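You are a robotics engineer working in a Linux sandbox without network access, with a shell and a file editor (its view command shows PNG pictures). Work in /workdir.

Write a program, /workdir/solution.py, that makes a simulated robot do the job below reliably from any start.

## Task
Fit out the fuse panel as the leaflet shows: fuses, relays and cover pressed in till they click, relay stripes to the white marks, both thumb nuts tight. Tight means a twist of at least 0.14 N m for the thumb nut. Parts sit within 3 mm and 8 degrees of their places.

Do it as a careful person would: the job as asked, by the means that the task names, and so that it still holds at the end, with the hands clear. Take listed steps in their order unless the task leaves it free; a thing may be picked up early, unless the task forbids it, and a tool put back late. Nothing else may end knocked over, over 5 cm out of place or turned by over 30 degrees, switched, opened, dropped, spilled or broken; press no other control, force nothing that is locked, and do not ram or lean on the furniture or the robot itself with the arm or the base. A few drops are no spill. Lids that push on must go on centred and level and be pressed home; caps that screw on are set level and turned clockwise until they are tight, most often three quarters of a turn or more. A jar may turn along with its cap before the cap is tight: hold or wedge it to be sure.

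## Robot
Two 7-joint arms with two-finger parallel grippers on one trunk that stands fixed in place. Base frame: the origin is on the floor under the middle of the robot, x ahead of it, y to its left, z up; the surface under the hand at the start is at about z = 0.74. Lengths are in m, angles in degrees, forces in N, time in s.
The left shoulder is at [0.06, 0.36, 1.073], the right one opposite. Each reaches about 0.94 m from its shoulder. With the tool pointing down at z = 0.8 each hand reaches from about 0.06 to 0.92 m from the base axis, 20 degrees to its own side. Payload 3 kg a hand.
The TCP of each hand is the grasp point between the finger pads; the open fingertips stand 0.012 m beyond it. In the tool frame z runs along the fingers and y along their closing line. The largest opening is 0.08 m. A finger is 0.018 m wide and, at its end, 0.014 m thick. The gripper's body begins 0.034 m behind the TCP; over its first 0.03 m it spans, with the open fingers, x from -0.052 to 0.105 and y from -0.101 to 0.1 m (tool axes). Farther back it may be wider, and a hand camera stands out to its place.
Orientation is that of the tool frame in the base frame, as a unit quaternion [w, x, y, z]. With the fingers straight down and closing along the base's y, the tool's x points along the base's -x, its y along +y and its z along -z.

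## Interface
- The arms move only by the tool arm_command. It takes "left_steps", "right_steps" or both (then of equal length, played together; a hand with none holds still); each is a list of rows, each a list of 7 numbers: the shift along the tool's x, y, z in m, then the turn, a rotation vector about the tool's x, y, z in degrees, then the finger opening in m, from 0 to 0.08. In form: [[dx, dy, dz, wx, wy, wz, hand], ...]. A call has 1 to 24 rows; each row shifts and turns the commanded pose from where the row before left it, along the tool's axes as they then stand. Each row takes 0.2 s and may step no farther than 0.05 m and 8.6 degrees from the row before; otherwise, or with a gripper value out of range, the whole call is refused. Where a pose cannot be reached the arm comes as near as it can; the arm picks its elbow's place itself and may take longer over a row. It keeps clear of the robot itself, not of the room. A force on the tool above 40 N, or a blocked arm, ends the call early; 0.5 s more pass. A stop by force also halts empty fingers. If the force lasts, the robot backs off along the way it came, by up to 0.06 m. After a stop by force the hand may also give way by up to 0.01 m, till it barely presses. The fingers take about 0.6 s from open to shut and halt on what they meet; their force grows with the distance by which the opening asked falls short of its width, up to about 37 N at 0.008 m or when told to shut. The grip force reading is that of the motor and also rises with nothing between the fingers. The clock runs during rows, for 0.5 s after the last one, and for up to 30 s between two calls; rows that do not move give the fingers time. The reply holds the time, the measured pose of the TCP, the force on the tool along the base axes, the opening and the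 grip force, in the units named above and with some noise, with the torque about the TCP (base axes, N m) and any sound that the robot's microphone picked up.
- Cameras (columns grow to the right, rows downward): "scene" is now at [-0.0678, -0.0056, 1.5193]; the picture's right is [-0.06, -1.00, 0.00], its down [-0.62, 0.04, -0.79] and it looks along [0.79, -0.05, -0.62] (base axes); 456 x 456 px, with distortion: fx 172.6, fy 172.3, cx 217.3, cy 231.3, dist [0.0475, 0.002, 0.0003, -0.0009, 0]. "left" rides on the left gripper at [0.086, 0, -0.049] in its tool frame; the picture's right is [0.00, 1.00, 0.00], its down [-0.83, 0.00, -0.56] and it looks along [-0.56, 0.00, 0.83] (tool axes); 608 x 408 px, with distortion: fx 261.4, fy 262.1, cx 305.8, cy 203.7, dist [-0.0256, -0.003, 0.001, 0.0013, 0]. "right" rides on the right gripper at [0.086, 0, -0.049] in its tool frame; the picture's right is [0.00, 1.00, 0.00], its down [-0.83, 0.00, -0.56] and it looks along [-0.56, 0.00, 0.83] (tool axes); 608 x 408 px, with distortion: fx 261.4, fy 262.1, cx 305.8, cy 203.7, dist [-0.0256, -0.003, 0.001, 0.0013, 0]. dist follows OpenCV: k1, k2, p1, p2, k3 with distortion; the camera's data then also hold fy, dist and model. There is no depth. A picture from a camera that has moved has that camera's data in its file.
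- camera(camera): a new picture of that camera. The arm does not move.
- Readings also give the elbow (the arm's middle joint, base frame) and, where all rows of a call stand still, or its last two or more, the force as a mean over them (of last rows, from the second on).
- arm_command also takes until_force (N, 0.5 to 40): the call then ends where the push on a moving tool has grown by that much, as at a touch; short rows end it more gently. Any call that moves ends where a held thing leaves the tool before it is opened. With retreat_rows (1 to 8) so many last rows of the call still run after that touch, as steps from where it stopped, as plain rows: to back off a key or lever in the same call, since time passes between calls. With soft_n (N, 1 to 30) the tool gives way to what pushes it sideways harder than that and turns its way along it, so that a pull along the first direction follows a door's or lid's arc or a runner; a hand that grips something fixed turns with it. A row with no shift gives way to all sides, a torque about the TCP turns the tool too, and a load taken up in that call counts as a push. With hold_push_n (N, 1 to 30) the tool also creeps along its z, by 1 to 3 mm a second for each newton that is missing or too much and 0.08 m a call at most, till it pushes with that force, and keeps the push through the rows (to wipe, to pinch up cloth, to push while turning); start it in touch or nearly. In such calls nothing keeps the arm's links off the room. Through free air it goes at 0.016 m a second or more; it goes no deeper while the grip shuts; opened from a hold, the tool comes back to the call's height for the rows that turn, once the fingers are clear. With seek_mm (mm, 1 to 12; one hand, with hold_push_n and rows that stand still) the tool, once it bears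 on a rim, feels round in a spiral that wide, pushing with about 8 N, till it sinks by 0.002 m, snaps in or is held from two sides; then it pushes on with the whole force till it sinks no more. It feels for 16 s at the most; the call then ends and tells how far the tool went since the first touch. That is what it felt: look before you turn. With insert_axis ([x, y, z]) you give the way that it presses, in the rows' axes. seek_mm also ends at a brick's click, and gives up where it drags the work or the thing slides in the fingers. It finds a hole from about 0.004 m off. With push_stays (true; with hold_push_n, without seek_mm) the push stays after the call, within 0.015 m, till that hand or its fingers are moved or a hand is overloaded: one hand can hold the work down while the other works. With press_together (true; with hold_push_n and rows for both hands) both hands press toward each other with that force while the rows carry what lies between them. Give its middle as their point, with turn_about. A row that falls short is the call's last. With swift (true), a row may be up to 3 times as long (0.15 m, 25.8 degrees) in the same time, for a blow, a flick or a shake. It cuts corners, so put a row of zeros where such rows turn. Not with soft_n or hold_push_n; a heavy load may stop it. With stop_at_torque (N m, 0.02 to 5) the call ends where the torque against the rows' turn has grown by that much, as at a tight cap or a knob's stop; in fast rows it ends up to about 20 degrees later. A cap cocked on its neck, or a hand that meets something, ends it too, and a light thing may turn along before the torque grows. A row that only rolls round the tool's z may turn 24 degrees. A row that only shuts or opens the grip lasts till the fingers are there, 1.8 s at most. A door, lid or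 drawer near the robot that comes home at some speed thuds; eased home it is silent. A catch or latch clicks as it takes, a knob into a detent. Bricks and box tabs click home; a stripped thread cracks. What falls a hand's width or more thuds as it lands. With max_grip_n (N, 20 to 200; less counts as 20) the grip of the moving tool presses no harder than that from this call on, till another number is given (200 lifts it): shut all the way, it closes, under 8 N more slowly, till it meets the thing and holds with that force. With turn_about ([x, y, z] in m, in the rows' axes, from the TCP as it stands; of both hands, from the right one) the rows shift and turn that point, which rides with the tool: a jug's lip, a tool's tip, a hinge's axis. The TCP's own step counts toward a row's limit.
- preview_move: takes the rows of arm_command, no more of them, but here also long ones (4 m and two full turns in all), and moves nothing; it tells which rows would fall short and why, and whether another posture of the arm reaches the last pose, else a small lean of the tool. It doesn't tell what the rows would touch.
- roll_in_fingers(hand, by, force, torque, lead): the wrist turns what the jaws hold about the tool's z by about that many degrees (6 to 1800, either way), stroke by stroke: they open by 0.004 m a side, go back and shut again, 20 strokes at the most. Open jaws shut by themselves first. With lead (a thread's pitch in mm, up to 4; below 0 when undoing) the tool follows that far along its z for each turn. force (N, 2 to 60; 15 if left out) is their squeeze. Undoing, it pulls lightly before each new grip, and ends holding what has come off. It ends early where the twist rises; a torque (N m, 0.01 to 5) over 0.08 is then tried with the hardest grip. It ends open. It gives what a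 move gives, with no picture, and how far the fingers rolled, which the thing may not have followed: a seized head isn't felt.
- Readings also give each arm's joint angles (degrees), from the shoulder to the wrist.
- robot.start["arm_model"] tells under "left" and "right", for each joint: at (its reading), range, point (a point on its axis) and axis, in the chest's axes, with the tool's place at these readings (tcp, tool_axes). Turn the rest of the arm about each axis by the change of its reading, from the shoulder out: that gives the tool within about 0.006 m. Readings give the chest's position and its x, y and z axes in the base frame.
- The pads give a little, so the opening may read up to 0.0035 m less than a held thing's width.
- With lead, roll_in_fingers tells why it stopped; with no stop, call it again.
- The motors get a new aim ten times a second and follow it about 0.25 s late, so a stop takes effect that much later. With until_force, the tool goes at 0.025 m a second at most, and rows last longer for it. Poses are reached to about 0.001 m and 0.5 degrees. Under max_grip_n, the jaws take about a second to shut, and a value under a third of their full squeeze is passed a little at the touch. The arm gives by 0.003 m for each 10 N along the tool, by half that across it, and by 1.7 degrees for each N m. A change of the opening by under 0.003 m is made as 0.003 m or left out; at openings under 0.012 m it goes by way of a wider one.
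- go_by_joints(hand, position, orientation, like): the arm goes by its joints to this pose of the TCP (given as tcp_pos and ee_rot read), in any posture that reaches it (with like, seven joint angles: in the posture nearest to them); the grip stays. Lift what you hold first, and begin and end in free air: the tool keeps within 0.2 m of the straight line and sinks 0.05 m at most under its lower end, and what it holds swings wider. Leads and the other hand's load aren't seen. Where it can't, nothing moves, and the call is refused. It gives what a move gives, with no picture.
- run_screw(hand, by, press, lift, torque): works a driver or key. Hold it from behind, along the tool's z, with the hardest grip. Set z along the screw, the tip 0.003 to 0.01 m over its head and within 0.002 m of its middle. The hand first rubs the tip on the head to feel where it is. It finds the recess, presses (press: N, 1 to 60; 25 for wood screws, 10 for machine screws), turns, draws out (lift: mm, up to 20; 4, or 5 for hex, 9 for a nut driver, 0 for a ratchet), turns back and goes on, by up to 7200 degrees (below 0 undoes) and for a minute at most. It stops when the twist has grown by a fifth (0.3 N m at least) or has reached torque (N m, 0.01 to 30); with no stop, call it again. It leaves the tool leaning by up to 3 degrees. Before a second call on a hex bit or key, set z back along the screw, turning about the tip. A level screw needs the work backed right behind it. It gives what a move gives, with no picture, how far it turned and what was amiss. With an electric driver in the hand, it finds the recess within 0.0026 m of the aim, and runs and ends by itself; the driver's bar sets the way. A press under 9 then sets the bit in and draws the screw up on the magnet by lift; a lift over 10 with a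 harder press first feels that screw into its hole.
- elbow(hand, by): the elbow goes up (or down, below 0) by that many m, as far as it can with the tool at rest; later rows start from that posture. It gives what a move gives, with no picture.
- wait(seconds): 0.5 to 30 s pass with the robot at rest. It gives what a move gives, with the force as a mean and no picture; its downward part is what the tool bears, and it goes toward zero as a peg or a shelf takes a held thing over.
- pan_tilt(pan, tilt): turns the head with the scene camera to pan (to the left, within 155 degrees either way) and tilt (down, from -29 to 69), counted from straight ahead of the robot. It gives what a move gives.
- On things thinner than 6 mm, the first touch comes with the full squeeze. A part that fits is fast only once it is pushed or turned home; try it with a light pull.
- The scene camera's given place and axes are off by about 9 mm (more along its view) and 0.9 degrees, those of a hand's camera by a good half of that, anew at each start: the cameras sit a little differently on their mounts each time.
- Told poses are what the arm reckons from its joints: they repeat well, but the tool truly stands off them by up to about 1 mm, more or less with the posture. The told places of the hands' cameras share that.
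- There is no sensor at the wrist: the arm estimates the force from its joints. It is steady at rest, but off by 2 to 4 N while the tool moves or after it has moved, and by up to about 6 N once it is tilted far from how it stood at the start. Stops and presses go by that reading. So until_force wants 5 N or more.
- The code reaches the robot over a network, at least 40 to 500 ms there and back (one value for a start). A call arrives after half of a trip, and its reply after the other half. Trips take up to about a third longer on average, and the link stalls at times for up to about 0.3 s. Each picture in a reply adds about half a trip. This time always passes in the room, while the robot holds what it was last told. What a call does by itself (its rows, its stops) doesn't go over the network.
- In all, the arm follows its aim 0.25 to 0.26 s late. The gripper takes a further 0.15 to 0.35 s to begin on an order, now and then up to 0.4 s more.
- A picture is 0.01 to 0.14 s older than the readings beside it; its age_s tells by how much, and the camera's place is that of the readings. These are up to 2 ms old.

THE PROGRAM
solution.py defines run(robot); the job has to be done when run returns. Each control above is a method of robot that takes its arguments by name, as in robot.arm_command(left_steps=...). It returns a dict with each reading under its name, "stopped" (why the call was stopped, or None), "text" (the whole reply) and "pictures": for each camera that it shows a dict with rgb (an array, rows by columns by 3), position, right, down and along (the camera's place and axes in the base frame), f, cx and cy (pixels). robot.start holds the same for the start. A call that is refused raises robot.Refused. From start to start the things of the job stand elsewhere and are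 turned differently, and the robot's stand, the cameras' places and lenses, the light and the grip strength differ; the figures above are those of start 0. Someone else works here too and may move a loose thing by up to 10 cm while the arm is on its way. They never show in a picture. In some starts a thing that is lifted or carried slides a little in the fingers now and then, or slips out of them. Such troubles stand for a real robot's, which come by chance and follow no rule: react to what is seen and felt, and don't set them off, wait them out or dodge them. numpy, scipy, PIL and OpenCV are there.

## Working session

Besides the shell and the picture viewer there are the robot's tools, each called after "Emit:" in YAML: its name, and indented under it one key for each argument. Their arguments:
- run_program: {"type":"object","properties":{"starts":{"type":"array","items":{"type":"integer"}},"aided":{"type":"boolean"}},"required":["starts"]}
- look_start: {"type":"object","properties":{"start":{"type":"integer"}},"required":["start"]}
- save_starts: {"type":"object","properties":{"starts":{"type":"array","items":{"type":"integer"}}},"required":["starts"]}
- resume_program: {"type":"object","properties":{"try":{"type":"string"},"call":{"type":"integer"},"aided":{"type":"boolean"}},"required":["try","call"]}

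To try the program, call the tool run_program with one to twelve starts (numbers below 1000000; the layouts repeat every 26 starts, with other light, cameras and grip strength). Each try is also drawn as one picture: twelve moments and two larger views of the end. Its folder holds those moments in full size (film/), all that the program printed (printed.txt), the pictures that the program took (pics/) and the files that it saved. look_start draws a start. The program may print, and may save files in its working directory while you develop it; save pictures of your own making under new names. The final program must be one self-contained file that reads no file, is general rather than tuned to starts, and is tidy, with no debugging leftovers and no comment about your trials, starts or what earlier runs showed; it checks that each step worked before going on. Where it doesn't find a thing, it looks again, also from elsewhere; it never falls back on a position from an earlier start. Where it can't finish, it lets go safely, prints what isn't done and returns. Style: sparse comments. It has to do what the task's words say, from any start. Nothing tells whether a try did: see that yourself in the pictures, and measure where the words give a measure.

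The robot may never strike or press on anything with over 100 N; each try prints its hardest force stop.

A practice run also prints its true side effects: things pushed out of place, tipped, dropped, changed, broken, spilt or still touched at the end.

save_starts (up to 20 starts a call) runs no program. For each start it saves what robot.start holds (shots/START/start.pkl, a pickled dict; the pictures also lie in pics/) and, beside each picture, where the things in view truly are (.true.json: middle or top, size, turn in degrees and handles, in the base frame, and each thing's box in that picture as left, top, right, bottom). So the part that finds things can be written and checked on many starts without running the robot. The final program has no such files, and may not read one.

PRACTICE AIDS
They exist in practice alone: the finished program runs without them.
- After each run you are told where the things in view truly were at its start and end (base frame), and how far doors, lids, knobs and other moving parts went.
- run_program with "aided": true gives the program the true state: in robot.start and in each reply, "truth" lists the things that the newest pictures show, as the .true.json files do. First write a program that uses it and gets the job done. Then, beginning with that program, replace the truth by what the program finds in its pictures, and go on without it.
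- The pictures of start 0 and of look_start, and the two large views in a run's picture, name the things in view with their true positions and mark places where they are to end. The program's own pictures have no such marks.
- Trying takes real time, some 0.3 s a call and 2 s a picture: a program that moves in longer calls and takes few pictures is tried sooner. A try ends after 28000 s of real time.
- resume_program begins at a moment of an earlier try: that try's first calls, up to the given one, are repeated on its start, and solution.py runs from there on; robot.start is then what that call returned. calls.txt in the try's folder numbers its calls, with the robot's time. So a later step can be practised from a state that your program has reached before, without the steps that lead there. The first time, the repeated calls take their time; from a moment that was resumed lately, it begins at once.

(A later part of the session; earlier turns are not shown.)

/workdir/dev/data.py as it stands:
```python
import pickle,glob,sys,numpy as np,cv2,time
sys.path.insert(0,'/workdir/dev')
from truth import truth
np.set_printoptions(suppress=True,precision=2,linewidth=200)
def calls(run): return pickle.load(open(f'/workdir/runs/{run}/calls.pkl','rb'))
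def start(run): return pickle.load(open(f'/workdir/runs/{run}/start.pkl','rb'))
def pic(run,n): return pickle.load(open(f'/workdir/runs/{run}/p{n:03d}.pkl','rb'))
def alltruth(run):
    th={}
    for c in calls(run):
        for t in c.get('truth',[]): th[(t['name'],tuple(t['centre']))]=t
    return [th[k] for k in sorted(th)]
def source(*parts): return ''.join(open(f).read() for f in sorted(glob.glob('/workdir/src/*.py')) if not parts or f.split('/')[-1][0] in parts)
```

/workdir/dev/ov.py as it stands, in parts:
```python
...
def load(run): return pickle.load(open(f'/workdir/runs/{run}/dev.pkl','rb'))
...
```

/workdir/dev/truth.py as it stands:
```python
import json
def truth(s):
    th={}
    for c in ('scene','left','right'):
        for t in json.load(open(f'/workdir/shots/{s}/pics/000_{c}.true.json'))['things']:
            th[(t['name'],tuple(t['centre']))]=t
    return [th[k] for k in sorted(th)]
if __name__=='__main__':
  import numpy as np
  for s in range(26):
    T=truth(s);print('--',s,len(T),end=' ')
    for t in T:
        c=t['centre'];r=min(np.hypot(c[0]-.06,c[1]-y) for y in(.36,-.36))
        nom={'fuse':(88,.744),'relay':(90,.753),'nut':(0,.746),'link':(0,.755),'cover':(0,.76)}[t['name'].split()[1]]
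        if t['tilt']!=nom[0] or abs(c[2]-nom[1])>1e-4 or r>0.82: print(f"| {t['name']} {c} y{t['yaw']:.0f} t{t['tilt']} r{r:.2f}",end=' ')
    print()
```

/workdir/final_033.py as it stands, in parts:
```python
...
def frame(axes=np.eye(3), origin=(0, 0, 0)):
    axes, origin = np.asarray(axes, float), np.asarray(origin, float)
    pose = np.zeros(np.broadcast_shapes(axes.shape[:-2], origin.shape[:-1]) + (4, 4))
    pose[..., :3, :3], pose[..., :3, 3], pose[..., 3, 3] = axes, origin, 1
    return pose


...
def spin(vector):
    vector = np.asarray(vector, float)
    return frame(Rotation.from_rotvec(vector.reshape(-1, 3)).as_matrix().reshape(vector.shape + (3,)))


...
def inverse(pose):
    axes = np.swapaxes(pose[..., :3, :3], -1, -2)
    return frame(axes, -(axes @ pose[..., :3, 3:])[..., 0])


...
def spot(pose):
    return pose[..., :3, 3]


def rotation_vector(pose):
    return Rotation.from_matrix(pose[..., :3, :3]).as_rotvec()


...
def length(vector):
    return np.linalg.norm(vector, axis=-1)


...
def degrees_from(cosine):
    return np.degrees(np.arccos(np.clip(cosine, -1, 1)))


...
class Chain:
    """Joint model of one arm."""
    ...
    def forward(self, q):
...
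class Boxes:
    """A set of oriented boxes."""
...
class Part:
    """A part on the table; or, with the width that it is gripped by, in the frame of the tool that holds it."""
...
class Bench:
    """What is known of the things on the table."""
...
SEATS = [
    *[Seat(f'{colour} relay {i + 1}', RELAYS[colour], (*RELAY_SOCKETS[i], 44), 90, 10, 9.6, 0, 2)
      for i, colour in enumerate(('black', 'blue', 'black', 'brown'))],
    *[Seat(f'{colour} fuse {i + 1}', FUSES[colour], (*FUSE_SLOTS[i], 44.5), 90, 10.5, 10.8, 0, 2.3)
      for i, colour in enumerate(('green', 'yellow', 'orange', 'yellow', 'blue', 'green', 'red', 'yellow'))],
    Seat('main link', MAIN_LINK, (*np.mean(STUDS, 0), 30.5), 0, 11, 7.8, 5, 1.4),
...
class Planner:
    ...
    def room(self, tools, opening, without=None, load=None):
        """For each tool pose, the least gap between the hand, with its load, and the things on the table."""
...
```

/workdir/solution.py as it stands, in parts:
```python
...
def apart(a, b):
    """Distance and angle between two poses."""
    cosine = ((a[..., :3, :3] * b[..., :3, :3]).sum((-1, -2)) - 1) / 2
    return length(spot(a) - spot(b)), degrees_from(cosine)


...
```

```bash
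cd /workdir && cp final_033.py solution.py; for s in 3 9 20; do echo == $s; cat runs/034_start$s/knock.txt | sed -E "s/green fuse |yellow fuse |orange fuse //" ; grep "above 40\|over 40\|force on the tool" runs/034_start$s/trace.txt | cut -c1-260 | head -3; done
```

```text
== 3
215 1 start F [1.0, 0.3, 0.4] snd [] [0.631, 0.102, 0.779] tilt 0 yaw 90.0 [0.762, 0.796]
219 1 pushed 10 x27.2 F [1.5, -0.4, 1.1] snd [] [0.63, 0.102, 0.78] tilt 5 yaw 90.0 [0.761, 0.798]
220 1 backed F [0.5, -0.4, -0.5] snd [] [0.63, 0.102, 0.78] tilt 5 yaw 90.0 [0.761, 0.798]
225 1 before prod F [1.1, 0.1, 0.1] snd [] [0.63, 0.102, 0.78] tilt 5 yaw 90.0 [0.761, 0.798]
230 1 prod -0.1 F [0.3, 0.0, -1.9] snd [] [0.631, 0.102, 0.778] tilt 0 yaw 90.0 [0.761, 0.796]
234 1 pushed 20 x14.3 F [2.5, 0.5, 3.2] snd ['pop'] [0.624, 0.102, 0.785] tilt 30 yaw 90.0 [0.763, 0.807]
235 1 backed F [-0.4, -0.1, 1.1] snd [] [0.624, 0.102, 0.785] tilt 30 yaw 90.0 [0.763, 0.807]
240 1 before prod F [2.2, -0.4, 0.1] snd [] [0.624, 0.102, 0.785] tilt 30 yaw 90.0 [0.763, 0.807]
245 1 prod 0.3 F [-0.2, -0.5, -0.5] snd ['click'] [0.629, 0.102, 0.779] tilt 0 yaw 90.0 [0.761, 0.796]
249 1 pushed 38 x14.6 F [2.0, 0.0, 0.8] snd ['pop'] [0.626, 0.102, 0.783] tilt 18 yaw 90.0 [0.763, 0.804]
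250 1 backed F [-3.6, -0.2, 5.3] snd [] [0.629, 0.102, 0.782] tilt 9 yaw 90.0 [0.763, 0.801]
255 1 before prod F [1.2, -0.9, 0.2] snd [] [0.629, 0.102, 0.782] tilt 9 yaw 90.0 [0.763, 0.801]
260 1 prod 0.2 F [1.0, -0.6, -0.6] snd ['click'] [0.63, 0.102, 0.778] tilt 0 yaw 90.0 [0.761, 0.796]
264 2 start F [0.8, 1.1, 0.1] snd [] [0.631, 0.08, 0.779] tilt 0 yaw 90.0 [0.762, 0.796]
271 2 twist 0 F [3.2, -0.9, -0.7] snd [] [0.631, 0.08, 0.779] tilt 1 yaw 90.0 [0.762, 0.796]
272 2 twist 1 F [4.6, 0.2, -0.3] snd [] [0.631, 0.08, 0.779] tilt 2 yaw 90.0 [0.761, 0.797]
273 2 twist 2 F [5.0, -0.7, -0.7] snd [] [0.631, 0.08, 0.78] tilt 5 yaw 90.0 [0.761, 0.798]
274 2 twist 3 F [3.8, -1.4, -1.3] snd [] [0.632, 0.08, 0.78] tilt 6 yaw 90.0 [0.761, 0.799]
275 2 twist 4 F [4.2, -0.6, -1.4] snd [] [0.632, 0.08, 0.781] tilt 9 yaw 90.0 [0.762, 0.8]
276 2 let go F [-0.9, -0.7, 0.2] snd [] [0.632, 0.08, 0.781] tilt 9 yaw 90.0 [0.762, 0.8]
281 2 before prod F [0.7, 0.3, -0.4] snd [] [0.632, 0.08, 0.781] tilt 9 yaw 90.0 [0.762, 0.8]
286 2 prod 1.6 F [-0.3, -0.1, -1.2] snd [] [0.631, 0.08, 0.78] tilt 3 yaw 90.0 [0.762, 0.797]
294 2 pull 0 F [5.6, -2.1, -1.4] snd [] [0.63, 0.08, 0.779] tilt 0 yaw 90.0 [0.762, 0.796]
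295 2 pull 1 F [4.4, -2.3, -4.2] snd [] [0.63, 0.08, 0.779] tilt 0 yaw 90.0 [0.762, 0.796]
296 2 pull 2 F [6.5, -3.5, -9.0] snd [] [0.63, 0.08, 0.779] tilt 0 yaw 90.0 [0.762, 0.796]
297 2 pull 3 F [7.4, -4.4, -12.5] snd [] [0.63, 0.08, 0.779] tilt 0 yaw 90.0 [0.762, 0.796]
298 2 pull 4 F [7.7, -4.3, -13.8] snd [] [0.629, 0.08, 0.781] tilt 0 yaw 90.0 [0.763, 0.798]
299 2 pull 5 F [8.9, -4.4, -15.3] snd [] [0.629, 0.08, 0.781] tilt 0 yaw 90.0 [0.764, 0.799]
300 2 pull 6 F [-0.9, -0.1, -0.1] snd ['pop'] [0.63, 0.08, 0.793] tilt 0 yaw 90.0 [0.775, 0.81]
301 2 let go F [-0.2, -0.4, -0.7] snd [] [0.63, 0.08, 0.789] tilt 0 yaw 90.0 [0.772, 0.806]
305 2 before prod F [0.5, -0.6, -0.7] snd [] [0.63, 0.08, 0.789] tilt 0 yaw 90.0 [0.772, 0.806]
310 2 prod 0.2 F [0.3, 0.1, -0.7] snd ['click'] [0.631, 0.08, 0.779] tilt 0 yaw 90.0 [0.762, 0.796]
314 3 start F [0.3, 0.1, 0.4] snd [] [0.631, 0.058, 0.779] tilt 0 yaw 90.0 [0.762, 0.796]
321 3 twist 0 F [0.3, 1.2, 2.5] snd [] [0.631, 0.058, 0.779] tilt 1 yaw 90.0 [0.761, 0.796]
322 3 twist 1 F [2.3, -0.1, 1.9] snd [] [0.631, 0.058, 0.779] tilt 2 yaw 90.0 [0.761, 0.797]
323 3 twist 2 F [1.7, 0.9, 3.7] snd [] [0.631, 0.058, 0.78] tilt 4 yaw 90.0 [0.761, 0.798]
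324 3 twist 3 F [1.5, 1.2, 7.0] snd [] [0.632, 0.058, 0.78] tilt 6 yaw 90.0 [0.761, 0.799]
325 3 twist 4 F [-0.4, 1.9, 7.6] snd [] [0.632, 0.058, 0.78] tilt 8 yaw 90.0 [0.762, 0.799]
326 3 let go F [-0.7, -0.3, -0.4] snd [] [0.632, 0.058, 0.78] tilt 8 yaw 90.0 [0.762, 0.799]
331 3 before prod F [1.0, -0.5, -0.7] snd [] [0.632, 0.058, 0.78] tilt 8 yaw 90.0 [0.762, 0.799]
336 3 prod 1.4 F [0.3, -0.2, -0.5] snd [] [0.631, 0.058, 0.779] tilt 3 yaw 90.0 [0.762, 0.797]
344 3 pull 0 F [4.6, -1.7, -2.2] snd [] [0.63, 0.058, 0.779] tilt 1 yaw 90.0 [0.762, 0.796]
345 3 pull 1 F [3.1, -2.1, -5.2] snd [] [0.63, 0.058, 0.779] tilt 1 yaw 90.0 [0.762, 0.796]
346 3 pull 2 F [4.7, -3.2, -9.1] snd [] [0.63, 0.058, 0.779] tilt 1 yaw 90.0 [0.762, 0.796]
347 3 pull 3 F [5.5, -4.5, -12.5] snd [] [0.63, 0.058, 0.779] tilt 1 yaw 90.0 [0.762, 0.797]
348 3 pull 4 F [5.5, -4.3, -13.7] snd [] [0.629, 0.058, 0.781] tilt 1 yaw 90.0 [0.764, 0.799]
349 3 pull 5 F [3.1, -1.6, -5.7] snd [] [0.629, 0.058, 0.786] tilt 2 yaw 90.0 [0.768, 0.803]
350 3 let go F [0.5, -1.0, -1.5] snd ['pop'] [0.629, 0.058, 0.789] tilt 0 yaw 90.0 [0.772, 0.807]
355 3 before prod F [0.0, 0.0, -0.6] snd [] [0.629, 0.058, 0.789] tilt 0 yaw 90.0 [0.772, 0.807]
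360 3 prod 0.2 F [0.1, -0.4, -0.4] snd ['click'] [0.631, 0.058, 0.779] tilt 0 yaw 90.0 [0.762, 0.796]
[249]   arm_co l 16 0.0 {'until_force': 38} t 494.5 [0.6438, 0.1016, 0.8183] F [2.0, 0.0, 0.8] Mz -0.01 w 0.0 q [18, 36, 6, 108, -7, 35, -61]  heard: pop | stopped in row 16 (left hand): the force on the tool passed its limit at 40 N (the readings are from aft
== 9
177 1 start F [1.7, 0.6, -0.1] snd [] [0.631, 0.152, 0.779] tilt 0 yaw -90.0 [0.762, 0.796]
181 1 pushed 10 x25.7 F [0.2, 0.8, 1.3] snd [] [0.629, 0.152, 0.78] tilt 7 yaw -90.0 [0.762, 0.799]
182 1 backed F [-1.5, 0.7, 0.1] snd [] [0.629, 0.152, 0.78] tilt 7 yaw -90.0 [0.762, 0.799]
187 1 before prod F [1.8, -0.7, -0.3] snd [] [0.629, 0.152, 0.78] tilt 7 yaw -90.0 [0.762, 0.799]
192 1 prod -0.2 F [-0.2, 1.7, -1.3] snd [] [0.631, 0.152, 0.779] tilt 0 yaw -90.0 [0.761, 0.796]
196 1 pushed 20 x13.4 F [0.5, 1.0, 1.9] snd ['pop'] [0.624, 0.152, 0.785] tilt 29 yaw -90.0 [0.763, 0.807]
197 1 backed F [-0.8, -0.6, 0.5] snd [] [0.624, 0.152, 0.785] tilt 29 yaw -90.0 [0.763, 0.807]
202 1 before prod F [0.3, 0.0, 1.0] snd [] [0.624, 0.152, 0.785] tilt 29 yaw -90.0 [0.763, 0.807]
207 1 prod -0.2 F [0.8, 0.6, -0.8] snd ['click'] [0.629, 0.152, 0.779] tilt 0 yaw -90.0 [0.761, 0.796]
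211 1 pushed 38 x13.7 F [0.4, 0.6, 0.1] snd ['pop'] [0.622, 0.152, 0.786] tilt 40 yaw -90.0 [0.764, 0.809]
212 1 backed F [0.8, 2.3, 0.6] snd [] [0.624, 0.151, 0.786] tilt 28 yaw -90.0 [0.764, 0.808]
217 1 before prod F [0.4, 0.5, -0.3] snd [] [0.624, 0.151, 0.786] tilt 28 yaw -90.0 [0.764, 0.808]
222 1 prod -0.2 F [-1.2, 0.2, -0.4] snd ['click'] [0.629, 0.152, 0.779] tilt 0 yaw -90.0 [0.761, 0.796]
226 2 start F [-0.6, 0.1, 1.6] snd [] [0.631, 0.13, 0.779] tilt 0 yaw 90.0 [0.761, 0.796]
233 2 twist 0 F [5.2, -2.4, 1.6] snd [] [0.631, 0.13, 0.779] tilt 1 yaw 90.0 [0.762, 0.796]
234 2 twist 1 F [3.3, -3.2, 0.9] snd [] [0.631, 0.13, 0.779] tilt 2 yaw 90.0 [0.761, 0.797]
235 2 twist 2 F [4.1, 0.2, -0.5] snd [] [0.631, 0.13, 0.78] tilt 5 yaw 90.0 [0.761, 0.798]
236 2 twist 3 F [4.8, 0.2, -0.8] snd [] [0.631, 0.13, 0.78] tilt 7 yaw 90.0 [0.762, 0.799]
237 2 let go F [0.1, 1.6, -0.4] snd [] [0.631, 0.13, 0.78] tilt 7 yaw 90.0 [0.762, 0.799]
242 2 before prod F [-0.5, 0.7, 0.4] snd [] [0.631, 0.13, 0.78] tilt 7 yaw 90.0 [0.762, 0.799]
247 2 prod -0.2 F [0.4, 0.9, 0.0] snd [] [0.631, 0.13, 0.779] tilt 0 yaw 90.0 [0.761, 0.796]
255 2 pull 0 F [5.6, 1.3, -2.0] snd [] [0.63, 0.13, 0.779] tilt 1 yaw 90.0 [0.762, 0.796]
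256 2 pull 1 F [4.7, 0.7, -5.1] snd [] [0.63, 0.13, 0.779] tilt 1 yaw 90.0 [0.762, 0.796]
257 2 pull 2 F [5.9, -0.2, -8.5] snd [] [0.63, 0.13, 0.779] tilt 1 yaw 90.0 [0.762, 0.797]
258 2 pull 3 F [4.2, 0.0, -8.3] snd [] [0.629, 0.13, 0.781] tilt 1 yaw 90.0 [0.764, 0.798]
259 2 pull 4 F [2.8, 0.8, -4.0] snd [] [0.629, 0.13, 0.785] tilt 1 yaw 90.0 [0.767, 0.802]
260 2 let go F [0.6, 1.3, 1.5] snd [] [0.629, 0.13, 0.786] tilt 1 yaw 90.0 [0.769, 0.803]
265 2 before prod F [0.5, 2.1, -0.7] snd [] [0.629, 0.13, 0.786] tilt 1 yaw 90.0 [0.769, 0.803]
270 2 prod -0.4 F [0.9, 0.1, -1.6] snd [] [0.63, 0.13, 0.778] tilt 0 yaw 90.0 [0.761, 0.795]
274 3 start F [0.1, 1.1, 1.3] snd [] [0.631, 0.108, 0.779] tilt 0 yaw 90.0 [0.762, 0.796]
281 3 twist 0 F [1.5, 2.5, 1.0] snd [] [0.631, 0.108, 0.779] tilt 1 yaw 90.0 [0.762, 0.796]
282 3 twist 1 F [2.2, 0.6, 4.0] snd [] [0.631, 0.108, 0.779] tilt 2 yaw 90.0 [0.761, 0.797]
283 3 twist 2 F [0.9, -0.4, 3.4] snd [] [0.631, 0.108, 0.78] tilt 4 yaw 90.0 [0.761, 0.798]
284 3 twist 3 F [1.0, 1.6, 7.5] snd [] [0.631, 0.108, 0.78] tilt 6 yaw 90.0 [0.761, 0.798]
285 3 twist 4 F [0.6, 2.5, 10.8] snd [] [0.632, 0.108, 0.78] tilt 8 yaw 90.0 [0.762, 0.799]
286 3 let go F [0.2, 0.4, 2.7] snd [] [0.632, 0.108, 0.78] tilt 8 yaw 90.0 [0.762, 0.799]
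291 3 before prod F [-0.4, 0.9, 0.6] snd [] [0.632, 0.108, 0.78] tilt 8 yaw 90.0 [0.762, 0.799]
296 3 prod -0.2 F [-0.6, 1.4, 1.4] snd [] [0.631, 0.108, 0.779] tilt 0 yaw 90.0 [0.762, 0.796]
304 3 pull 0 F [3.2, -1.3, -3.3] snd [] [0.631, 0.108, 0.779] tilt 1 yaw 90.0 [0.762, 0.796]
305 3 pull 1 F [4.3, -2.1, -6.7] snd [] [0.63, 0.108, 0.779] tilt 1 yaw 90.0 [0.762, 0.796]
306 3 pull 2 F [3.0, -1.5, -7.2] snd [] [0.63, 0.108, 0.779] tilt 1 yaw 90.0 [0.762, 0.797]
307 3 pull 3 F [2.1, -1.2, -8.0] snd [] [0.63, 0.108, 0.781] tilt 1 yaw 90.0 [0.764, 0.798]
308 3 pull 4 F [0.5, -0.4, -7.9] snd [] [0.629, 0.108, 0.783] tilt 0 yaw 90.0 [0.766, 0.8]
309 3 let go F [-1.0, -0.3, 0.0] snd [] [0.63, 0.108, 0.786] tilt 1 yaw 90.0 [0.768, 0.803]
314 3 before prod F [0.1, 0.4, 0.4] snd [] [0.63, 0.108, 0.786] tilt 1 yaw 90.0 [0.768, 0.803]
319 3 prod -0.3 F [0.7, 0.2, -0.4] snd [] [0.631, 0.108, 0.778] tilt 0 yaw 90.0 [0.761, 0.796]
[211]   arm_co l 15 0.0 {'until_force': 38} t 336.6 [0.6432, 0.1531, 0.8166] F [0.4, 0.6, 0.1] Mz 0.0 w 0.0063 q [13, 33, 6, 112, -6, 33, -67]  heard: pop | stopped in row 15 (left hand): the force on the tool passed its limit at 62 N (the readings are from af
== 20
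167 1 start F [0.4, -0.9, -1.4] snd [] [0.631, 0.052, 0.779] tilt 0 yaw -90.0 [0.762, 0.796]
171 1 pushed 10 x23.3 F [1.6, -0.6, -0.8] snd [] [0.628, 0.052, 0.781] tilt 10 yaw -90.0 [0.762, 0.8]
172 1 backed F [1.7, -0.1, -0.8] snd [] [0.628, 0.052, 0.781] tilt 10 yaw -90.0 [0.762, 0.8]
177 1 before prod F [0.7, 0.2, -0.2] snd [] [0.628, 0.052, 0.781] tilt 10 yaw -90.0 [0.762, 0.8]
182 1 prod 0.4 F [0.7, -1.2, -1.8] snd [] [0.63, 0.052, 0.778] tilt 0 yaw -90.0 [0.761, 0.795]
186 1 pushed 20 x12.8 F [2.5, 0.1, 2.4] snd [] [0.624, 0.052, 0.785] tilt 29 yaw -91.0 [0.763, 0.807]
187 1 backed F [0.2, 0.3, -1.0] snd [] [0.625, 0.052, 0.784] tilt 25 yaw -90.0 [0.763, 0.806]
192 1 before prod F [1.2, -0.8, -1.0] snd [] [0.625, 0.052, 0.784] tilt 25 yaw -90.0 [0.763, 0.806]
197 1 prod 0.7 F [-0.1, 0.5, -2.2] snd [] [0.629, 0.052, 0.779] tilt 0 yaw -90.0 [0.761, 0.796]
201 1 pushed 38 x10.3 F [10.7, 2.0, 22.1] snd ['pop'] [0.623, 0.051, 0.786] tilt 36 yaw -89.0 [0.763, 0.808]
202 1 backed F [1.4, 0.4, 1.0] snd [] [0.623, 0.052, 0.785] tilt 32 yaw -86.0 [0.763, 0.807]
207 1 before prod F [1.9, -0.6, -1.5] snd [] [0.625, 0.052, 0.785] tilt 27 yaw -91.0 [0.763, 0.806]
212 1 prod 0.8 F [1.3, 0.4, -2.7] snd ['click'] [0.629, 0.052, 0.779] tilt 0 yaw -90.0 [0.761, 0.796]
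216 2 start F [0.7, 1.1, -1.8] snd [] [0.631, 0.03, 0.779] tilt 0 yaw 90.0 [0.762, 0.796]
223 2 twist 0 F [2.8, -0.6, -1.4] snd [] [0.631, 0.03, 0.779] tilt 1 yaw 90.0 [0.762, 0.796]
224 2 twist 1 F [2.8, -0.8, -0.6] snd [] [0.631, 0.03, 0.779] tilt 3 yaw 90.0 [0.762, 0.797]
225 2 twist 2 F [3.1, -0.1, -1.9] snd [] [0.631, 0.03, 0.78] tilt 5 yaw 90.0 [0.761, 0.798]
226 2 twist 3 F [2.0, 0.6, -1.9] snd [] [0.632, 0.03, 0.78] tilt 7 yaw 90.0 [0.762, 0.799]
227 2 let go F [0.0, 0.2, -1.3] snd [] [0.632, 0.03, 0.78] tilt 7 yaw 90.0 [0.762, 0.799]
232 2 before prod F [1.2, -0.4, -1.4] snd [] [0.632, 0.03, 0.78] tilt 7 yaw 90.0 [0.762, 0.799]
237 2 prod 0.5 F [2.2, 0.2, -1.0] snd [] [0.631, 0.03, 0.779] tilt 0 yaw 90.0 [0.761, 0.796]
245 2 pull 0 F [1.5, 0.7, -4.0] snd [] [0.631, 0.03, 0.779] tilt 0 yaw 90.0 [0.762, 0.796]
246 2 pull 1 F [2.4, -0.1, -9.6] snd [] [0.631, 0.03, 0.779] tilt 0 yaw 90.0 [0.762, 0.796]
247 2 pull 2 F [0.8, -0.3, -11.5] snd [] [0.63, 0.03, 0.781] tilt 0 yaw 90.0 [0.763, 0.798]
248 2 pull 3 F [-0.6, -0.4, -5.7] snd [] [0.631, 0.03, 0.786] tilt 0 yaw 90.0 [0.768, 0.803]
249 2 let go F [0.5, -1.0, -2.3] snd [] [0.631, 0.03, 0.786] tilt 0 yaw 90.0 [0.769, 0.803]
254 2 before prod F [1.1, -0.3, -1.6] snd [] [0.631, 0.03, 0.786] tilt 0 yaw 90.0 [0.769, 0.803]
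259 2 prod 0.5 F [0.5, -0.8, -2.5] snd [] [0.631, 0.03, 0.779] tilt 0 yaw 90.0 [0.761, 0.796]
263 3 start F [0.9, -1.1, -1.6] snd [] [0.631, 0.008, 0.779] tilt 0 yaw 90.0 [0.762, 0.796]
270 3 twist 0 F [2.6, -0.8, -1.6] snd [] [0.631, 0.008, 0.779] tilt 1 yaw 90.0 [0.762, 0.796]
271 3 twist 1 F [1.4, 0.0, 0.8] snd [] [0.631, 0.008, 0.779] tilt 3 yaw 90.0 [0.761, 0.797]
272 3 twist 2 F [-0.6, 0.9, 3.7] snd [] [0.631, 0.008, 0.78] tilt 5 yaw 90.0 [0.761, 0.798]
273 3 twist 3 F [1.9, 2.4, 4.6] snd [] [0.632, 0.008, 0.78] tilt 7 yaw 90.0 [0.762, 0.799]
274 3 let go F [0.9, 0.2, -1.4] snd [] [0.632, 0.008, 0.78] tilt 7 yaw 90.0 [0.762, 0.799]
279 3 before prod F [0.0, 0.0, -0.9] snd [] [0.632, 0.008, 0.78] tilt 7 yaw 90.0 [0.762, 0.799]
284 3 prod 0.5 F [1.9, 0.6, -1.0] snd [] [0.631, 0.008, 0.779] tilt 0 yaw 90.0 [0.761, 0.796]
292 3 pull 0 F [1.8, -0.7, -4.0] snd [] [0.63, 0.008, 0.779] tilt 1 yaw 90.0 [0.762, 0.796]
293 3 pull 1 F [2.6, -1.6, -9.1] snd [] [0.63, 0.008, 0.779] tilt 1 yaw 90.0 [0.762, 0.796]
294 3 pull 2 F [1.0, -0.9, -10.9] snd [] [0.63, 0.008, 0.781] tilt 1 yaw 90.0 [0.763, 0.798]
295 3 pull 3 F [0.8, -0.4, -3.6] snd [] [0.631, 0.008, 0.787] tilt 1 yaw 90.0 [0.77, 0.804]
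296 3 let go F [1.4, -1.1, -1.9] snd [] [0.631, 0.008, 0.787] tilt 1 yaw 90.0 [0.77, 0.804]
301 3 before prod F [0.7, -0.2, -2.0] snd [] [0.631, 0.008, 0.787] tilt 1 yaw 90.0 [0.77, 0.804]
306 3 prod 0.6 F [1.4, -0.3, -3.1] snd [] [0.631, 0.008, 0.779] tilt 0 yaw 90.0 [0.762, 0.796]
[202]   arm_co l 1 0.0  t 322.9 [0.6429, 0.052, 0.8162] F [1.4, 0.4, 1.0] Mz 0.02 w 0.0 q [21, 39, 7, 102, -8, 38, -58]  stopped in row 1 (left hand): the force on the tool passed its limit at 64 N (the readings are from after the stop); the commanded pose is 
```

```bash
cd /workdir; cat > dev/t15.py <<'EOF'
from data import *
import os
sys.path.insert(0,'/workdir')
import final_033 as S
from final_033 import *
for run in [r.split('/')[-1] for r in sorted(glob.glob('/workdir/runs/0[23]*_start*')) if os.path.exists(r+'/calls.pkl')]:
    try: cs=calls(run); st=start(run)
    except Exception: continue
    ch={h:Chain(st,h) for h in('left','right')}
    worst=[]
    for i,c in enumerate(cs):
        if c['call']!='go_by_joints': continue
        h=c['args']['hand']; q0=np.radians(cs[i-1][h+'_joint angles']); like=np.radians(c['args']['like']); q=np.radians(c[h+'_joint angles'])
        path=np.linspace(q0,like,300); P=ch[h].forward(path)[0]
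        if c['stopped']:
            T=ch[h].forward(q[None])[0][0]; d=length(spot(P)-spot(T)); k=np.abs(path-q).max(1).argmin()
            print(run,i+1,'mid',k/300,'dev mm',round(d.min()*1e3,1),'joint dev',np.degrees(np.abs(path[k]-q).max()).round(1),'dur',round(c['time_s']-cs[i-1]['time_s'],1))
        else:
            Q=ch[h].forward(np.linspace(q0,q,300))[0]
            worst.append((round(length(spot(P)-spot(Q)).max()*1e3),round((spot(P)-spot(Q))[:,2].max()*1e3),i+1,np.degrees(np.abs(q-like).max()).round()))
    worst.sort(reverse=True)
    if worst and worst[0][0]>15: print('   ',run,'end posture differs:',worst[:3])
EOF
dev/py dev/t15.py
```

```text
Traceback (most recent call last):
  File "/workdir/dev/t15.py", line 13, in <module>
    h=c['args']['hand']; q0=np.radians(cs[i-1][h+'_joint angles']); like=np.radians(c['args']['like']); q=np.radians(c[h+'_joint angles'])
                                       ~~~~~~~^^^^^^^^^^^^^^^^^^^
KeyError: 'left_joint angles'
```

```bash
cd /workdir && python3 - <<'EOF'
s=open('dev/t15.py').read()
s=s.replace("q0=np.radians(cs[i-1][h+'_joint angles'])","q0=np.radians(next(d for d in cs[i-1::-1]+[st] if h+'_joint angles' in d)[h+'_joint angles'])").replace(",'dur',round(c['time_s']-cs[i-1]['time_s'],1))",")")
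open('dev/t15.py','w').write(s)
EOF
dev/py dev/t15.py
```

```text
020_start17 89 mid 0.4 dev mm 2.3 joint dev 8.4
021_start14 951 mid 0.12 dev mm 0.9 joint dev 1.4
021_start17 501 mid 0.5466666666666666 dev mm 1.8 joint dev 11.8
021_start18 234 mid 0.9966666666666667 dev mm 1.2 joint dev 21.6
022_start13 80 mid 0.8633333333333333 dev mm 1.3 joint dev 0.5
022_start13 415 mid 0.55 dev mm 1.0 joint dev 5.4
022_start13 779 mid 0.4633333333333333 dev mm 1.2 joint dev 9.1
022_start2 103 mid 0.85 dev mm 1.1 joint dev 0.7
022_start22 72 mid 0.8166666666666667 dev mm 0.2 joint dev 5.1
022_start22 396 mid 0.41 dev mm 0.8 joint dev 24.8
024_start10 341 mid 0.38666666666666666 dev mm 1.5 joint dev 4.3
024_start7 1034 mid 0.12 dev mm 1.7 joint dev 3.8
025_start11 105 mid 0.08333333333333333 dev mm 2.0 joint dev 7.6
025_start13 564 mid 0.9966666666666667 dev mm 0.3 joint dev 5.0
025_start13 615 mid 0.47333333333333333 dev mm 0.9 joint dev 27.7
025_start5 83 mid 0.8566666666666667 dev mm 0.7 joint dev 3.0
028_start105 140 mid 0.4533333333333333 dev mm 2.3 joint dev 4.3
028_start105 324 mid 0.16666666666666666 dev mm 2.4 joint dev 2.3
028_start105 630 mid 0.17333333333333334 dev mm 0.3 joint dev 26.8
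028_start114 885 mid 0.5566666666666666 dev mm 0.2 joint dev 0.3
031_start106 113 mid 0.18333333333333332 dev mm 0.4 joint dev 1.6
031_start114 595 mid 0.0 dev mm 1.0 joint dev 0.1
032_start18 293 mid 0.09333333333333334 dev mm 1.0 joint dev 2.1
```

```bash
cd /workdir && cmp solution.py final_033.py && cat > dev/t16.py <<'EOF'
from data import *
import os
sys.path.insert(0,'/workdir')
from final_033 import *
for run in [r.split('/')[-1] for r in sorted(glob.glob('/workdir/runs/0[23]*_start*')) if os.path.exists(r+'/calls.pkl')]:
    try: cs=calls(run); st=start(run)
    except Exception: continue
    ch={h:Chain(st,h) for h in('left','right')}
    for i,c in enumerate(cs):
        if c['call']!='go_by_joints' or not c['stopped']: continue
        h=c['args']['hand']; q0=np.radians(next(d for d in cs[i-1::-1]+[st] if h+'_joint angles' in d)[h+'_joint angles']); like=np.radians(c['args']['like']); q=np.radians(c[h+'_joint angles'])
        path=np.linspace(q0,like,300); P=ch[h].forward(path)[0]; T=ch[h].forward(q[None])[0][0]
        d,a=apart(P,T); k=(d/0.003+a).argmin()
        print(run,i+1,round(k/300,2),'mm',round(d[k]*1e3,1),'deg',round(a[k],1),'dq',np.degrees(q-path[k]).round(0),'span',np.degrees(like-q0).round(0))
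EOF
dev/py dev/t16.py
```

```text
020_start17 89 0.41 mm 2.3 deg 8.5 dq [-4.  2.  3. -6.  7.  9. -7.] span [ 28. -13.   2.  38. -37. -25. -88.]
021_start14 951 0.12 mm 1.1 deg 0.3 dq [ 1.  0. -1. -0.  1.  0. -1.] span [   0.   23.    5.  -56.   -4.   34. -128.]
021_start17 501 0.53 mm 1.9 deg 9.5 dq [ -3.  -0.   6.   3.  10. -12. -13.] span [ -5. -18.  -0.  19.  87.  10. -95.]
021_start18 234 0.81 mm 7.8 deg 16.5 dq [  1.   1.   8.   1.  15. -22. -14.] span [ -10.  -18.    3.   24.   95.   -3. -182.]
022_start13 80 0.85 mm 1.3 deg 0.6 dq [-0. -0. -0.  0. -0. -1. -0.] span [ 13. -45.   3.  85.  -3. -39. -67.]
022_start13 415 0.5 mm 1.2 deg 4.8 dq [ 0. -0.  1.  2.  8. -5. -9.] span [ -4.  -0.   1.  -7.  95.  10. -66.]
022_start13 779 0.41 mm 1.3 deg 8.3 dq [ 1. -2.  1.  3.  2. -9. -5.] span [  5.  18.  -3. -34. -88.  -1.  80.]
022_start2 103 0.84 mm 1.1 deg 0.5 dq [-1. -0.  0.  0. -1. -1.  1.] span [ 12. -35.   4.  65.  -5. -28. 112.]
022_start22 72 0.83 mm 0.2 deg 5.1 dq [ 2. -1. -1.  3. -4. -5.  2.] span [ -0.  25.  -5. -46. -88.   6.  73.]
022_start22 396 0.48 mm 0.9 deg 17.3 dq [ -6.   1.  14.   6.  14. -26. -14.] span [  -4.   -2.    3.   -6.   94.   11. -139.]
024_start10 341 0.42 mm 1.5 deg 3.8 dq [ 1.  1. -2. -2. -4.  4.  5.] span [ 28.  -9.  11.   6.  86.   5. -23.]
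024_start7 1034 0.1 mm 1.7 deg 3.1 dq [-0. -1. -0.  3.  3. -4. -2.] span [ 28. -42.  -9.  62. -42. -20.  88.]
025_start11 105 0.1 mm 2.0 deg 11.7 dq [ 7. -1. -6.  3. -9. -5.  8.] span [  24.  -29.   12.   55.   85.  -24. -207.]
025_start13 564 0.97 mm 1.5 deg 3.5 dq [-1. -0.  3.  1.  3. -5. -2.] span [  -8.    4.    2.   -0.   91.   -1. -179.]
025_start13 615 0.56 mm 1.4 deg 19.6 dq [ -4.   1.  13.   6.  14. -28. -15.] span [  -7.   -8.    2.    3.   95.    7. -150.]
025_start5 83 0.83 mm 0.7 deg 3.2 dq [-1. -0.  2.  1.  3. -3. -5.] span [ 36.  -7.  13.   2.  85.   7. -69.]
028_start105 140 0.48 mm 2.3 deg 6.4 dq [-5. -0.  4.  2.  5. -3. -4.] span [ 26. -42. -11.  78. -29. -35.  85.]
028_start105 324 0.16 mm 2.4 deg 1.7 dq [ 1. -0. -1.  0. -2. -1.  2.] span [ -13.  -46.   12.   28.  -10.   18. -100.]
028_start105 630 0.4 mm 0.3 deg 23.5 dq [ 19.  -1. -14.  10. -13. -28.  15.] span [  -9.   -7.    3.    2.   94.    7. -180.]
028_start114 885 0.56 mm 0.8 deg 0.1 dq [ 0. -0. -0.  0.  0. -0. -0.] span [ -16.    9.   -4.  -30.    4.   20. -152.]
031_start106 113 0.2 mm 0.4 deg 0.3 dq [-2.  0.  2. -0. -1. -0.  1.] span [  10.   19.    5.  -50.   -3.   30. -155.]
031_start114 595 0.0 mm 1.0 deg 0.1 dq [0. 0. 0. 0. 0. 0. 0.] span [   4.   23.    4.  -54.   -4.   32. -126.]
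032_start18 293 0.09 mm 1.5 deg 0.6 dq [ 2. -0. -2.  0.  1. -1. -1.] span [ -2.  21.  -9. -50.   9.  29. 131.]
```

```bash
cd /workdir && cat > dev/t17.py <<'EOF'
from data import *
import os
sys.path.insert(0,'/workdir')
from final_033 import *
for run in [r.split('/')[-1] for r in sorted(glob.glob('/workdir/runs/0[23]*_start*')) if os.path.exists(r+'/calls.pkl')]:
    try: cs=calls(run); st=start(run)
    except Exception: continue
    ch={h:Chain(st,h) for h in('left','right')}
    for i,c in enumerate(cs):
        if c['call']!='go_by_joints' or not c['stopped']: continue
        h=c['args']['hand']; q0=np.radians(next(d for d in cs[i-1::-1]+[st] if h+'_joint angles' in d)[h+'_joint angles']); like=np.radians(c['args']['like']); q=np.radians(c[h+'_joint angles'])
        path=np.linspace(q0,like,300); P=ch[h].forward(path)[0]; T=ch[h].forward(q[None])[0][0]
        d,a=apart(P,T); k=(d/0.003+a).argmin()
        w=rotation_vector(inverse(P[0])@P[-1]); s=np.linspace(0,1,300)
        Sl=P[0]@spin(s[:,None]*w); a2=apart(Sl,T)[1]
        w2=w*(1-2*np.pi/length(w)); a3=apart(P[0]@spin(s[:,None]*w2),T)[1]
        line=spot(P[0])+s[:,None]*(spot(P[-1])-spot(P[0])); dl=length(line-spot(T))
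        tilt=lambda p: degrees_from(-p[...,2,2]).round(0)
        print(run,i+1,round(k/300,2),'joint path: mm',round(d[k]*1e3,1),'deg',round(a[k],1),'| slerp',a2.min().round(1),round(a2.argmin()/300,2),'long',a3.min().round(1),'| line mm',(dl.min()*1e3).round(1),round(dl.argmin()/300,2),'| tilt start,pred,meas,end',tilt(P[0]),tilt(P[k]),tilt(T),tilt(P[-1]), 'rotvec',np.degrees(rotation_vector(inverse(P[k])@T)).round(0))
EOF
dev/py dev/t17.py
```

```text
020_start17 89 0.41 joint path: mm 2.3 deg 8.5 | slerp 5.7 0.4 long 60.4 | line mm 29.1 0.39 | tilt start,pred,meas,end 0.0 10.0 6.0 16.0 rotvec [8. 1. 1.]
021_start14 951 0.12 joint path: mm 1.1 deg 0.3 | slerp 0.3 0.12 long 16.5 | line mm 5.5 0.14 | tilt start,pred,meas,end 1.0 0.0 0.0 0.0 rotvec [-0. -0. -0.]
021_start17 501 0.53 joint path: mm 1.9 deg 9.5 | slerp 3.4 0.55 long 17.2 | line mm 8.9 0.58 | tilt start,pred,meas,end 10.0 27.0 29.0 46.0 rotvec [ 8. -3. -4.]
021_start18 234 0.81 joint path: mm 7.8 deg 16.5 | slerp 6.8 0.82 long 18.7 | line mm 8.1 0.73 | tilt start,pred,meas,end 0.0 39.0 34.0 45.0 rotvec [16.  1. -5.]
022_start13 80 0.85 joint path: mm 1.3 deg 0.6 | slerp 0.7 0.85 long 12.5 | line mm 21.7 0.82 | tilt start,pred,meas,end 0.0 0.0 1.0 0.0 rotvec [-0. -0.  0.]
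022_start13 415 0.5 joint path: mm 1.2 deg 4.8 | slerp 2.5 0.48 long 24.8 | line mm 6.4 0.32 | tilt start,pred,meas,end 0.0 21.0 22.0 45.0 rotvec [-4. -2.  2.]
022_start13 779 0.41 joint path: mm 1.3 deg 8.3 | slerp 7.0 0.41 long 20.1 | line mm 12.7 0.33 | tilt start,pred,meas,end 53.0 38.0 35.0 8.0 rotvec [-6.  3.  5.]
022_start2 103 0.84 joint path: mm 1.1 deg 0.5 | slerp 0.6 0.85 long 13.4 | line mm 16.7 0.83 | tilt start,pred,meas,end 2.0 2.0 2.0 2.0 rotvec [-0. -0. -0.]
022_start22 72 0.83 joint path: mm 0.2 deg 5.1 | slerp 3.6 0.85 long 7.7 | line mm 12.2 0.8 | tilt start,pred,meas,end 53.0 18.0 14.0 8.0 rotvec [-4.  3.  1.]
022_start22 396 0.48 joint path: mm 0.9 deg 17.3 | slerp 5.5 0.5 long 34.6 | line mm 4.0 0.31 | tilt start,pred,meas,end 0.0 20.0 21.0 45.0 rotvec [15. -8. -4.]
024_start10 341 0.42 joint path: mm 1.5 deg 3.8 | slerp 1.8 0.41 long 19.8 | line mm 32.8 0.43 | tilt start,pred,meas,end 0.0 20.0 19.0 45.0 rotvec [ 3.  1. -1.]
024_start7 1034 0.1 joint path: mm 1.7 deg 3.1 | slerp 0.5 0.13 long 3.7 | line mm 16.1 0.1 | tilt start,pred,meas,end 14.0 11.0 14.0 22.0 rotvec [2. 2. 0.]
025_start11 105 0.1 joint path: mm 2.0 deg 11.7 | slerp 7.1 0.11 long 20.3 | line mm 28.3 0.12 | tilt start,pred,meas,end 0.0 8.0 4.0 45.0 rotvec [  4. -11.  -1.]
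025_start13 564 0.97 joint path: mm 1.5 deg 3.5 | slerp 1.8 0.96 long 4.1 | line mm 1.7 0.89 | tilt start,pred,meas,end 0.0 44.0 42.0 45.0 rotvec [ 3.  2. -0.]
025_start13 615 0.56 joint path: mm 1.4 deg 19.6 | slerp 6.4 0.58 long 31.4 | line mm 8.5 0.42 | tilt start,pred,meas,end 0.0 25.0 24.0 45.0 rotvec [-17.  -7.   6.]
025_start5 83 0.83 joint path: mm 0.7 deg 3.2 | slerp 2.6 0.85 long 9.0 | line mm 27.5 0.83 | tilt start,pred,meas,end 0.0 38.0 38.0 45.0 rotvec [ 2. -0. -2.]
028_start105 140 0.48 joint path: mm 2.3 deg 6.4 | slerp 0.7 0.52 long 14.5 | line mm 52.3 0.43 | tilt start,pred,meas,end 10.0 15.0 13.0 16.0 rotvec [-6. -1. -2.]
028_start105 324 0.16 joint path: mm 2.4 deg 1.7 | slerp 0.3 0.16 long 17.5 | line mm 12.8 0.17 | tilt start,pred,meas,end 0.0 1.0 0.0 0.0 rotvec [ 0. -2.  0.]
028_start105 630 0.4 joint path: mm 0.3 deg 23.5 | slerp 9.2 0.42 long 42.6 | line mm 7.7 0.28 | tilt start,pred,meas,end 0.0 18.0 18.0 45.0 rotvec [-17. -15.   5.]
028_start114 885 0.56 joint path: mm 0.8 deg 0.1 | slerp 0.2 0.56 long 56.6 | line mm 18.5 0.56 | tilt start,pred,meas,end 1.0 0.0 0.0 0.0 rotvec [ 0.  0. -0.]
031_start106 113 0.2 joint path: mm 0.4 deg 0.3 | slerp 0.2 0.2 long 34.4 | line mm 13.8 0.2 | tilt start,pred,meas,end 0.0 0.0 0.0 0.0 rotvec [ 0.  0. -0.]
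031_start114 595 0.0 joint path: mm 1.0 deg 0.1 | slerp 0.1 0.0 long 0.1 | line mm 1.0 0.0 | tilt start,pred,meas,end 0.0 0.0 0.0 0.0 rotvec [-0.  0.  0.]
032_start18 293 0.09 joint path: mm 1.5 deg 0.6 | slerp 0.5 0.09 long 13.3 | line mm 4.3 0.11 | tilt start,pred,meas,end 0.0 0.0 0.0 0.0 rotvec [-0. -0.  0.]
```

```bash
cd /workdir && cat dev/bench.py; echo ----; cat dev/sc.py | head -40
```

```text
from find_test import *
exec(source('b','f'))
class R:
    def __init__(s,run): s.start=start(run)
def bench(s):
    d=pickle.load(open(f'/workdir/tmp/bench{s}.pkl','rb')); b=Bench(d[0],d[0][2,3]); b.stands=Boxes(d[1],d[2]); b.leaflet=Boxes(d[3],d[4]); K={k.name:k for k in WANT}
    b.loose=[Part(K[n],P,m) for n,P,m in d[5]]
    r=R(f'013_start{s}'); st=dict(r.start); arms=[Arm(r,h,st,set()) for h in('left','right')]
    return b,Planner(b,arms),arms
def wire(im,v,boxes,proj,col):
    for c in boxes.corners():
        u=proj(c)
        for i in range(8):
            for k in(1,2,4):
                if not i&k: cv2.line(im,tuple(np.round(u[i]).astype(int)),tuple(np.round(u[i|k]).astype(int)),col,1)
def ortho(views,c,half,z,res,boxes=None,screens=Boxes(),rank=0):
    v=best_views(views,np.r_[c[:2],z],screens,6); v=v[min(rank,len(v)-1)]
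    xs=c[0]-span(half,res); ys=c[1]-span(half,res); P=grid(xs,ys,[z]).reshape(len(xs),len(ys),3)
    im=(v.sample(v.rgb,P)/v.white()*220).clip(0,255).astype('u1')[...,::-1].copy(); e=spot(v.pose)
    def proj(p):
        q=e+(p-e)*((z-e[2])/(p[:,2:]-e[2])); return np.c_[(ys[0]-q[:,1])/res,(xs[0]-q[:,0])/res]
    for bx,col in boxes or []: wire(im,v,bx,proj,col)
    return im
----
"""sc.py layouts: planner scores on cached benches"""
from srv import *
def one(s):
    b,pl,arms=cached_bench(s); row=[]; t0=time.time()
    for p in b.loose:
        if p.merit<.3: continue
        g=pl.grasp(p); sc=g.score if g else -9
        if sc<0:
            bl=pl.blocker(p); t1=time.time(); sl=pl.slide(p,sc) if sc<-1.5 else None
            row.append(f"{p.kind.name} {np.round(spot(p.pose)*1000).astype(int)} s{sc:.1f}"+(f" B:{bl.kind.name}" if bl else '')+(f" slide{np.round(sl[0]*1e3)} {sl[1].side} z{sl[2][:3,2]} -> {pl.grip_ease.__func__(Planner(bb(b,p),arms),Part(p.kind,shift(sl[0])@p.pose)):.1f} {time.time()-t1:.0f}s" if sl else ''))
    return f"{s} ({time.time()-t0:.0f}s): "+' | '.join(row)
def bb(b,p):
    c=copy.copy(b); c.loose=[o for o in b.loose if o is not p]; return c
if __name__=='__main__':
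    import multiprocessing as mp
    with mp.Pool(2) as p:
        for r in p.imap(one,list(map(int,sys.argv[1:])) or range(26)): print(r,flush=True)
```

```bash
cd /workdir && cat > dev/t18.py <<'EOF'
"""room along the logged swings: by joints and with the turn spread evenly"""
from data import *
import os,collections
sys.path.insert(0,'/workdir')
from final_033 import *
K={k.name:k for k in [s.kind for s in SEATS]}
tot=collections.Counter()
for run in [r.split('/')[-1] for r in sorted(glob.glob('/workdir/runs/02[458]*_start*')) if os.path.exists(r+'/dev.pkl') and os.path.exists(r+'/calls.pkl')]:
    cs=calls(run); st=start(run); states=pickle.load(open(f'/workdir/runs/{run}/dev.pkl','rb'))[0]
    ch={h:Chain(st,h) for h in('left','right')}; out=[]
    for i,c in enumerate(cs):
        if c['call']!='go_by_joints' or c['stopped']: continue
        S=[s for s in states if s['call']<=i]
        if not S: continue
        s=S[-1]; b=Bench(s['panel'],s['panel'][2,3]); b.stands=Boxes(*s['stands']); b.leaflet=Boxes(*s['leaflet']); b.fitted=[Part(K[n],p) for n,p in s['fitted']]
        h=c['args']['hand']; prev=next(d for d in cs[i-1::-1]+[st] if h+'_joint angles' in d); q0=np.radians(prev[h+'_joint angles']); like=np.radians(c['args']['like'])
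        n=int(np.abs(like-q0).max()/.06)+4
        P=ch[h].forward(np.linspace(q0,like,n))[0]; w=rotation_vector(inverse(P[0])@P[-1]); Q=frame((P[0]@spin(np.linspace(0,1,n)[:,None]*w))[:,:3,:3],spot(P))
        pl=Planner(b,[]); r1=pl.room(P,prev[h+'_grip_width']).min(); r2=pl.room(Q,prev[h+'_grip_width']); dev=apart(P,Q)[1].max()
        tot['all']+=1; tot['<18']+=r2.min()<.018; tot['<8']+=r2.min()<.008; tot['<0']+=r2.min()<0; tot['dev>90']+=dev>90; tot['j<25']+=r1<.025
        if r2.min()<.012: out.append(f"{i+1} {r1*1e3:.0f}/{r2.min()*1e3:.0f} dev{dev:.0f} at{spot(Q[r2.argmin()]).round(2)}")
    print(run,out,flush=True)
print(tot)
EOF
dev/py dev/t18.py
```

```text
024_start0 []
024_start10 []
024_start6 []
024_start7 []
024_start8 []
024_start9 ['814 27/10 dev178 at[0.88 0.31 0.85]']
025_start11 []
025_start13 []
025_start16 []
025_start22 []
025_start3 []
025_start4 []
025_start5 []
025_start7 []
025_start9 []
028_start105 []
028_start106 []
028_start114 []
028_start125 []
Counter({'all': 3650, 'j<25': np.int64(104), 'dev>90': np.int64(91), '<18': np.int64(8), '<8': np.int64(0), '<0': np.int64(0)})
```

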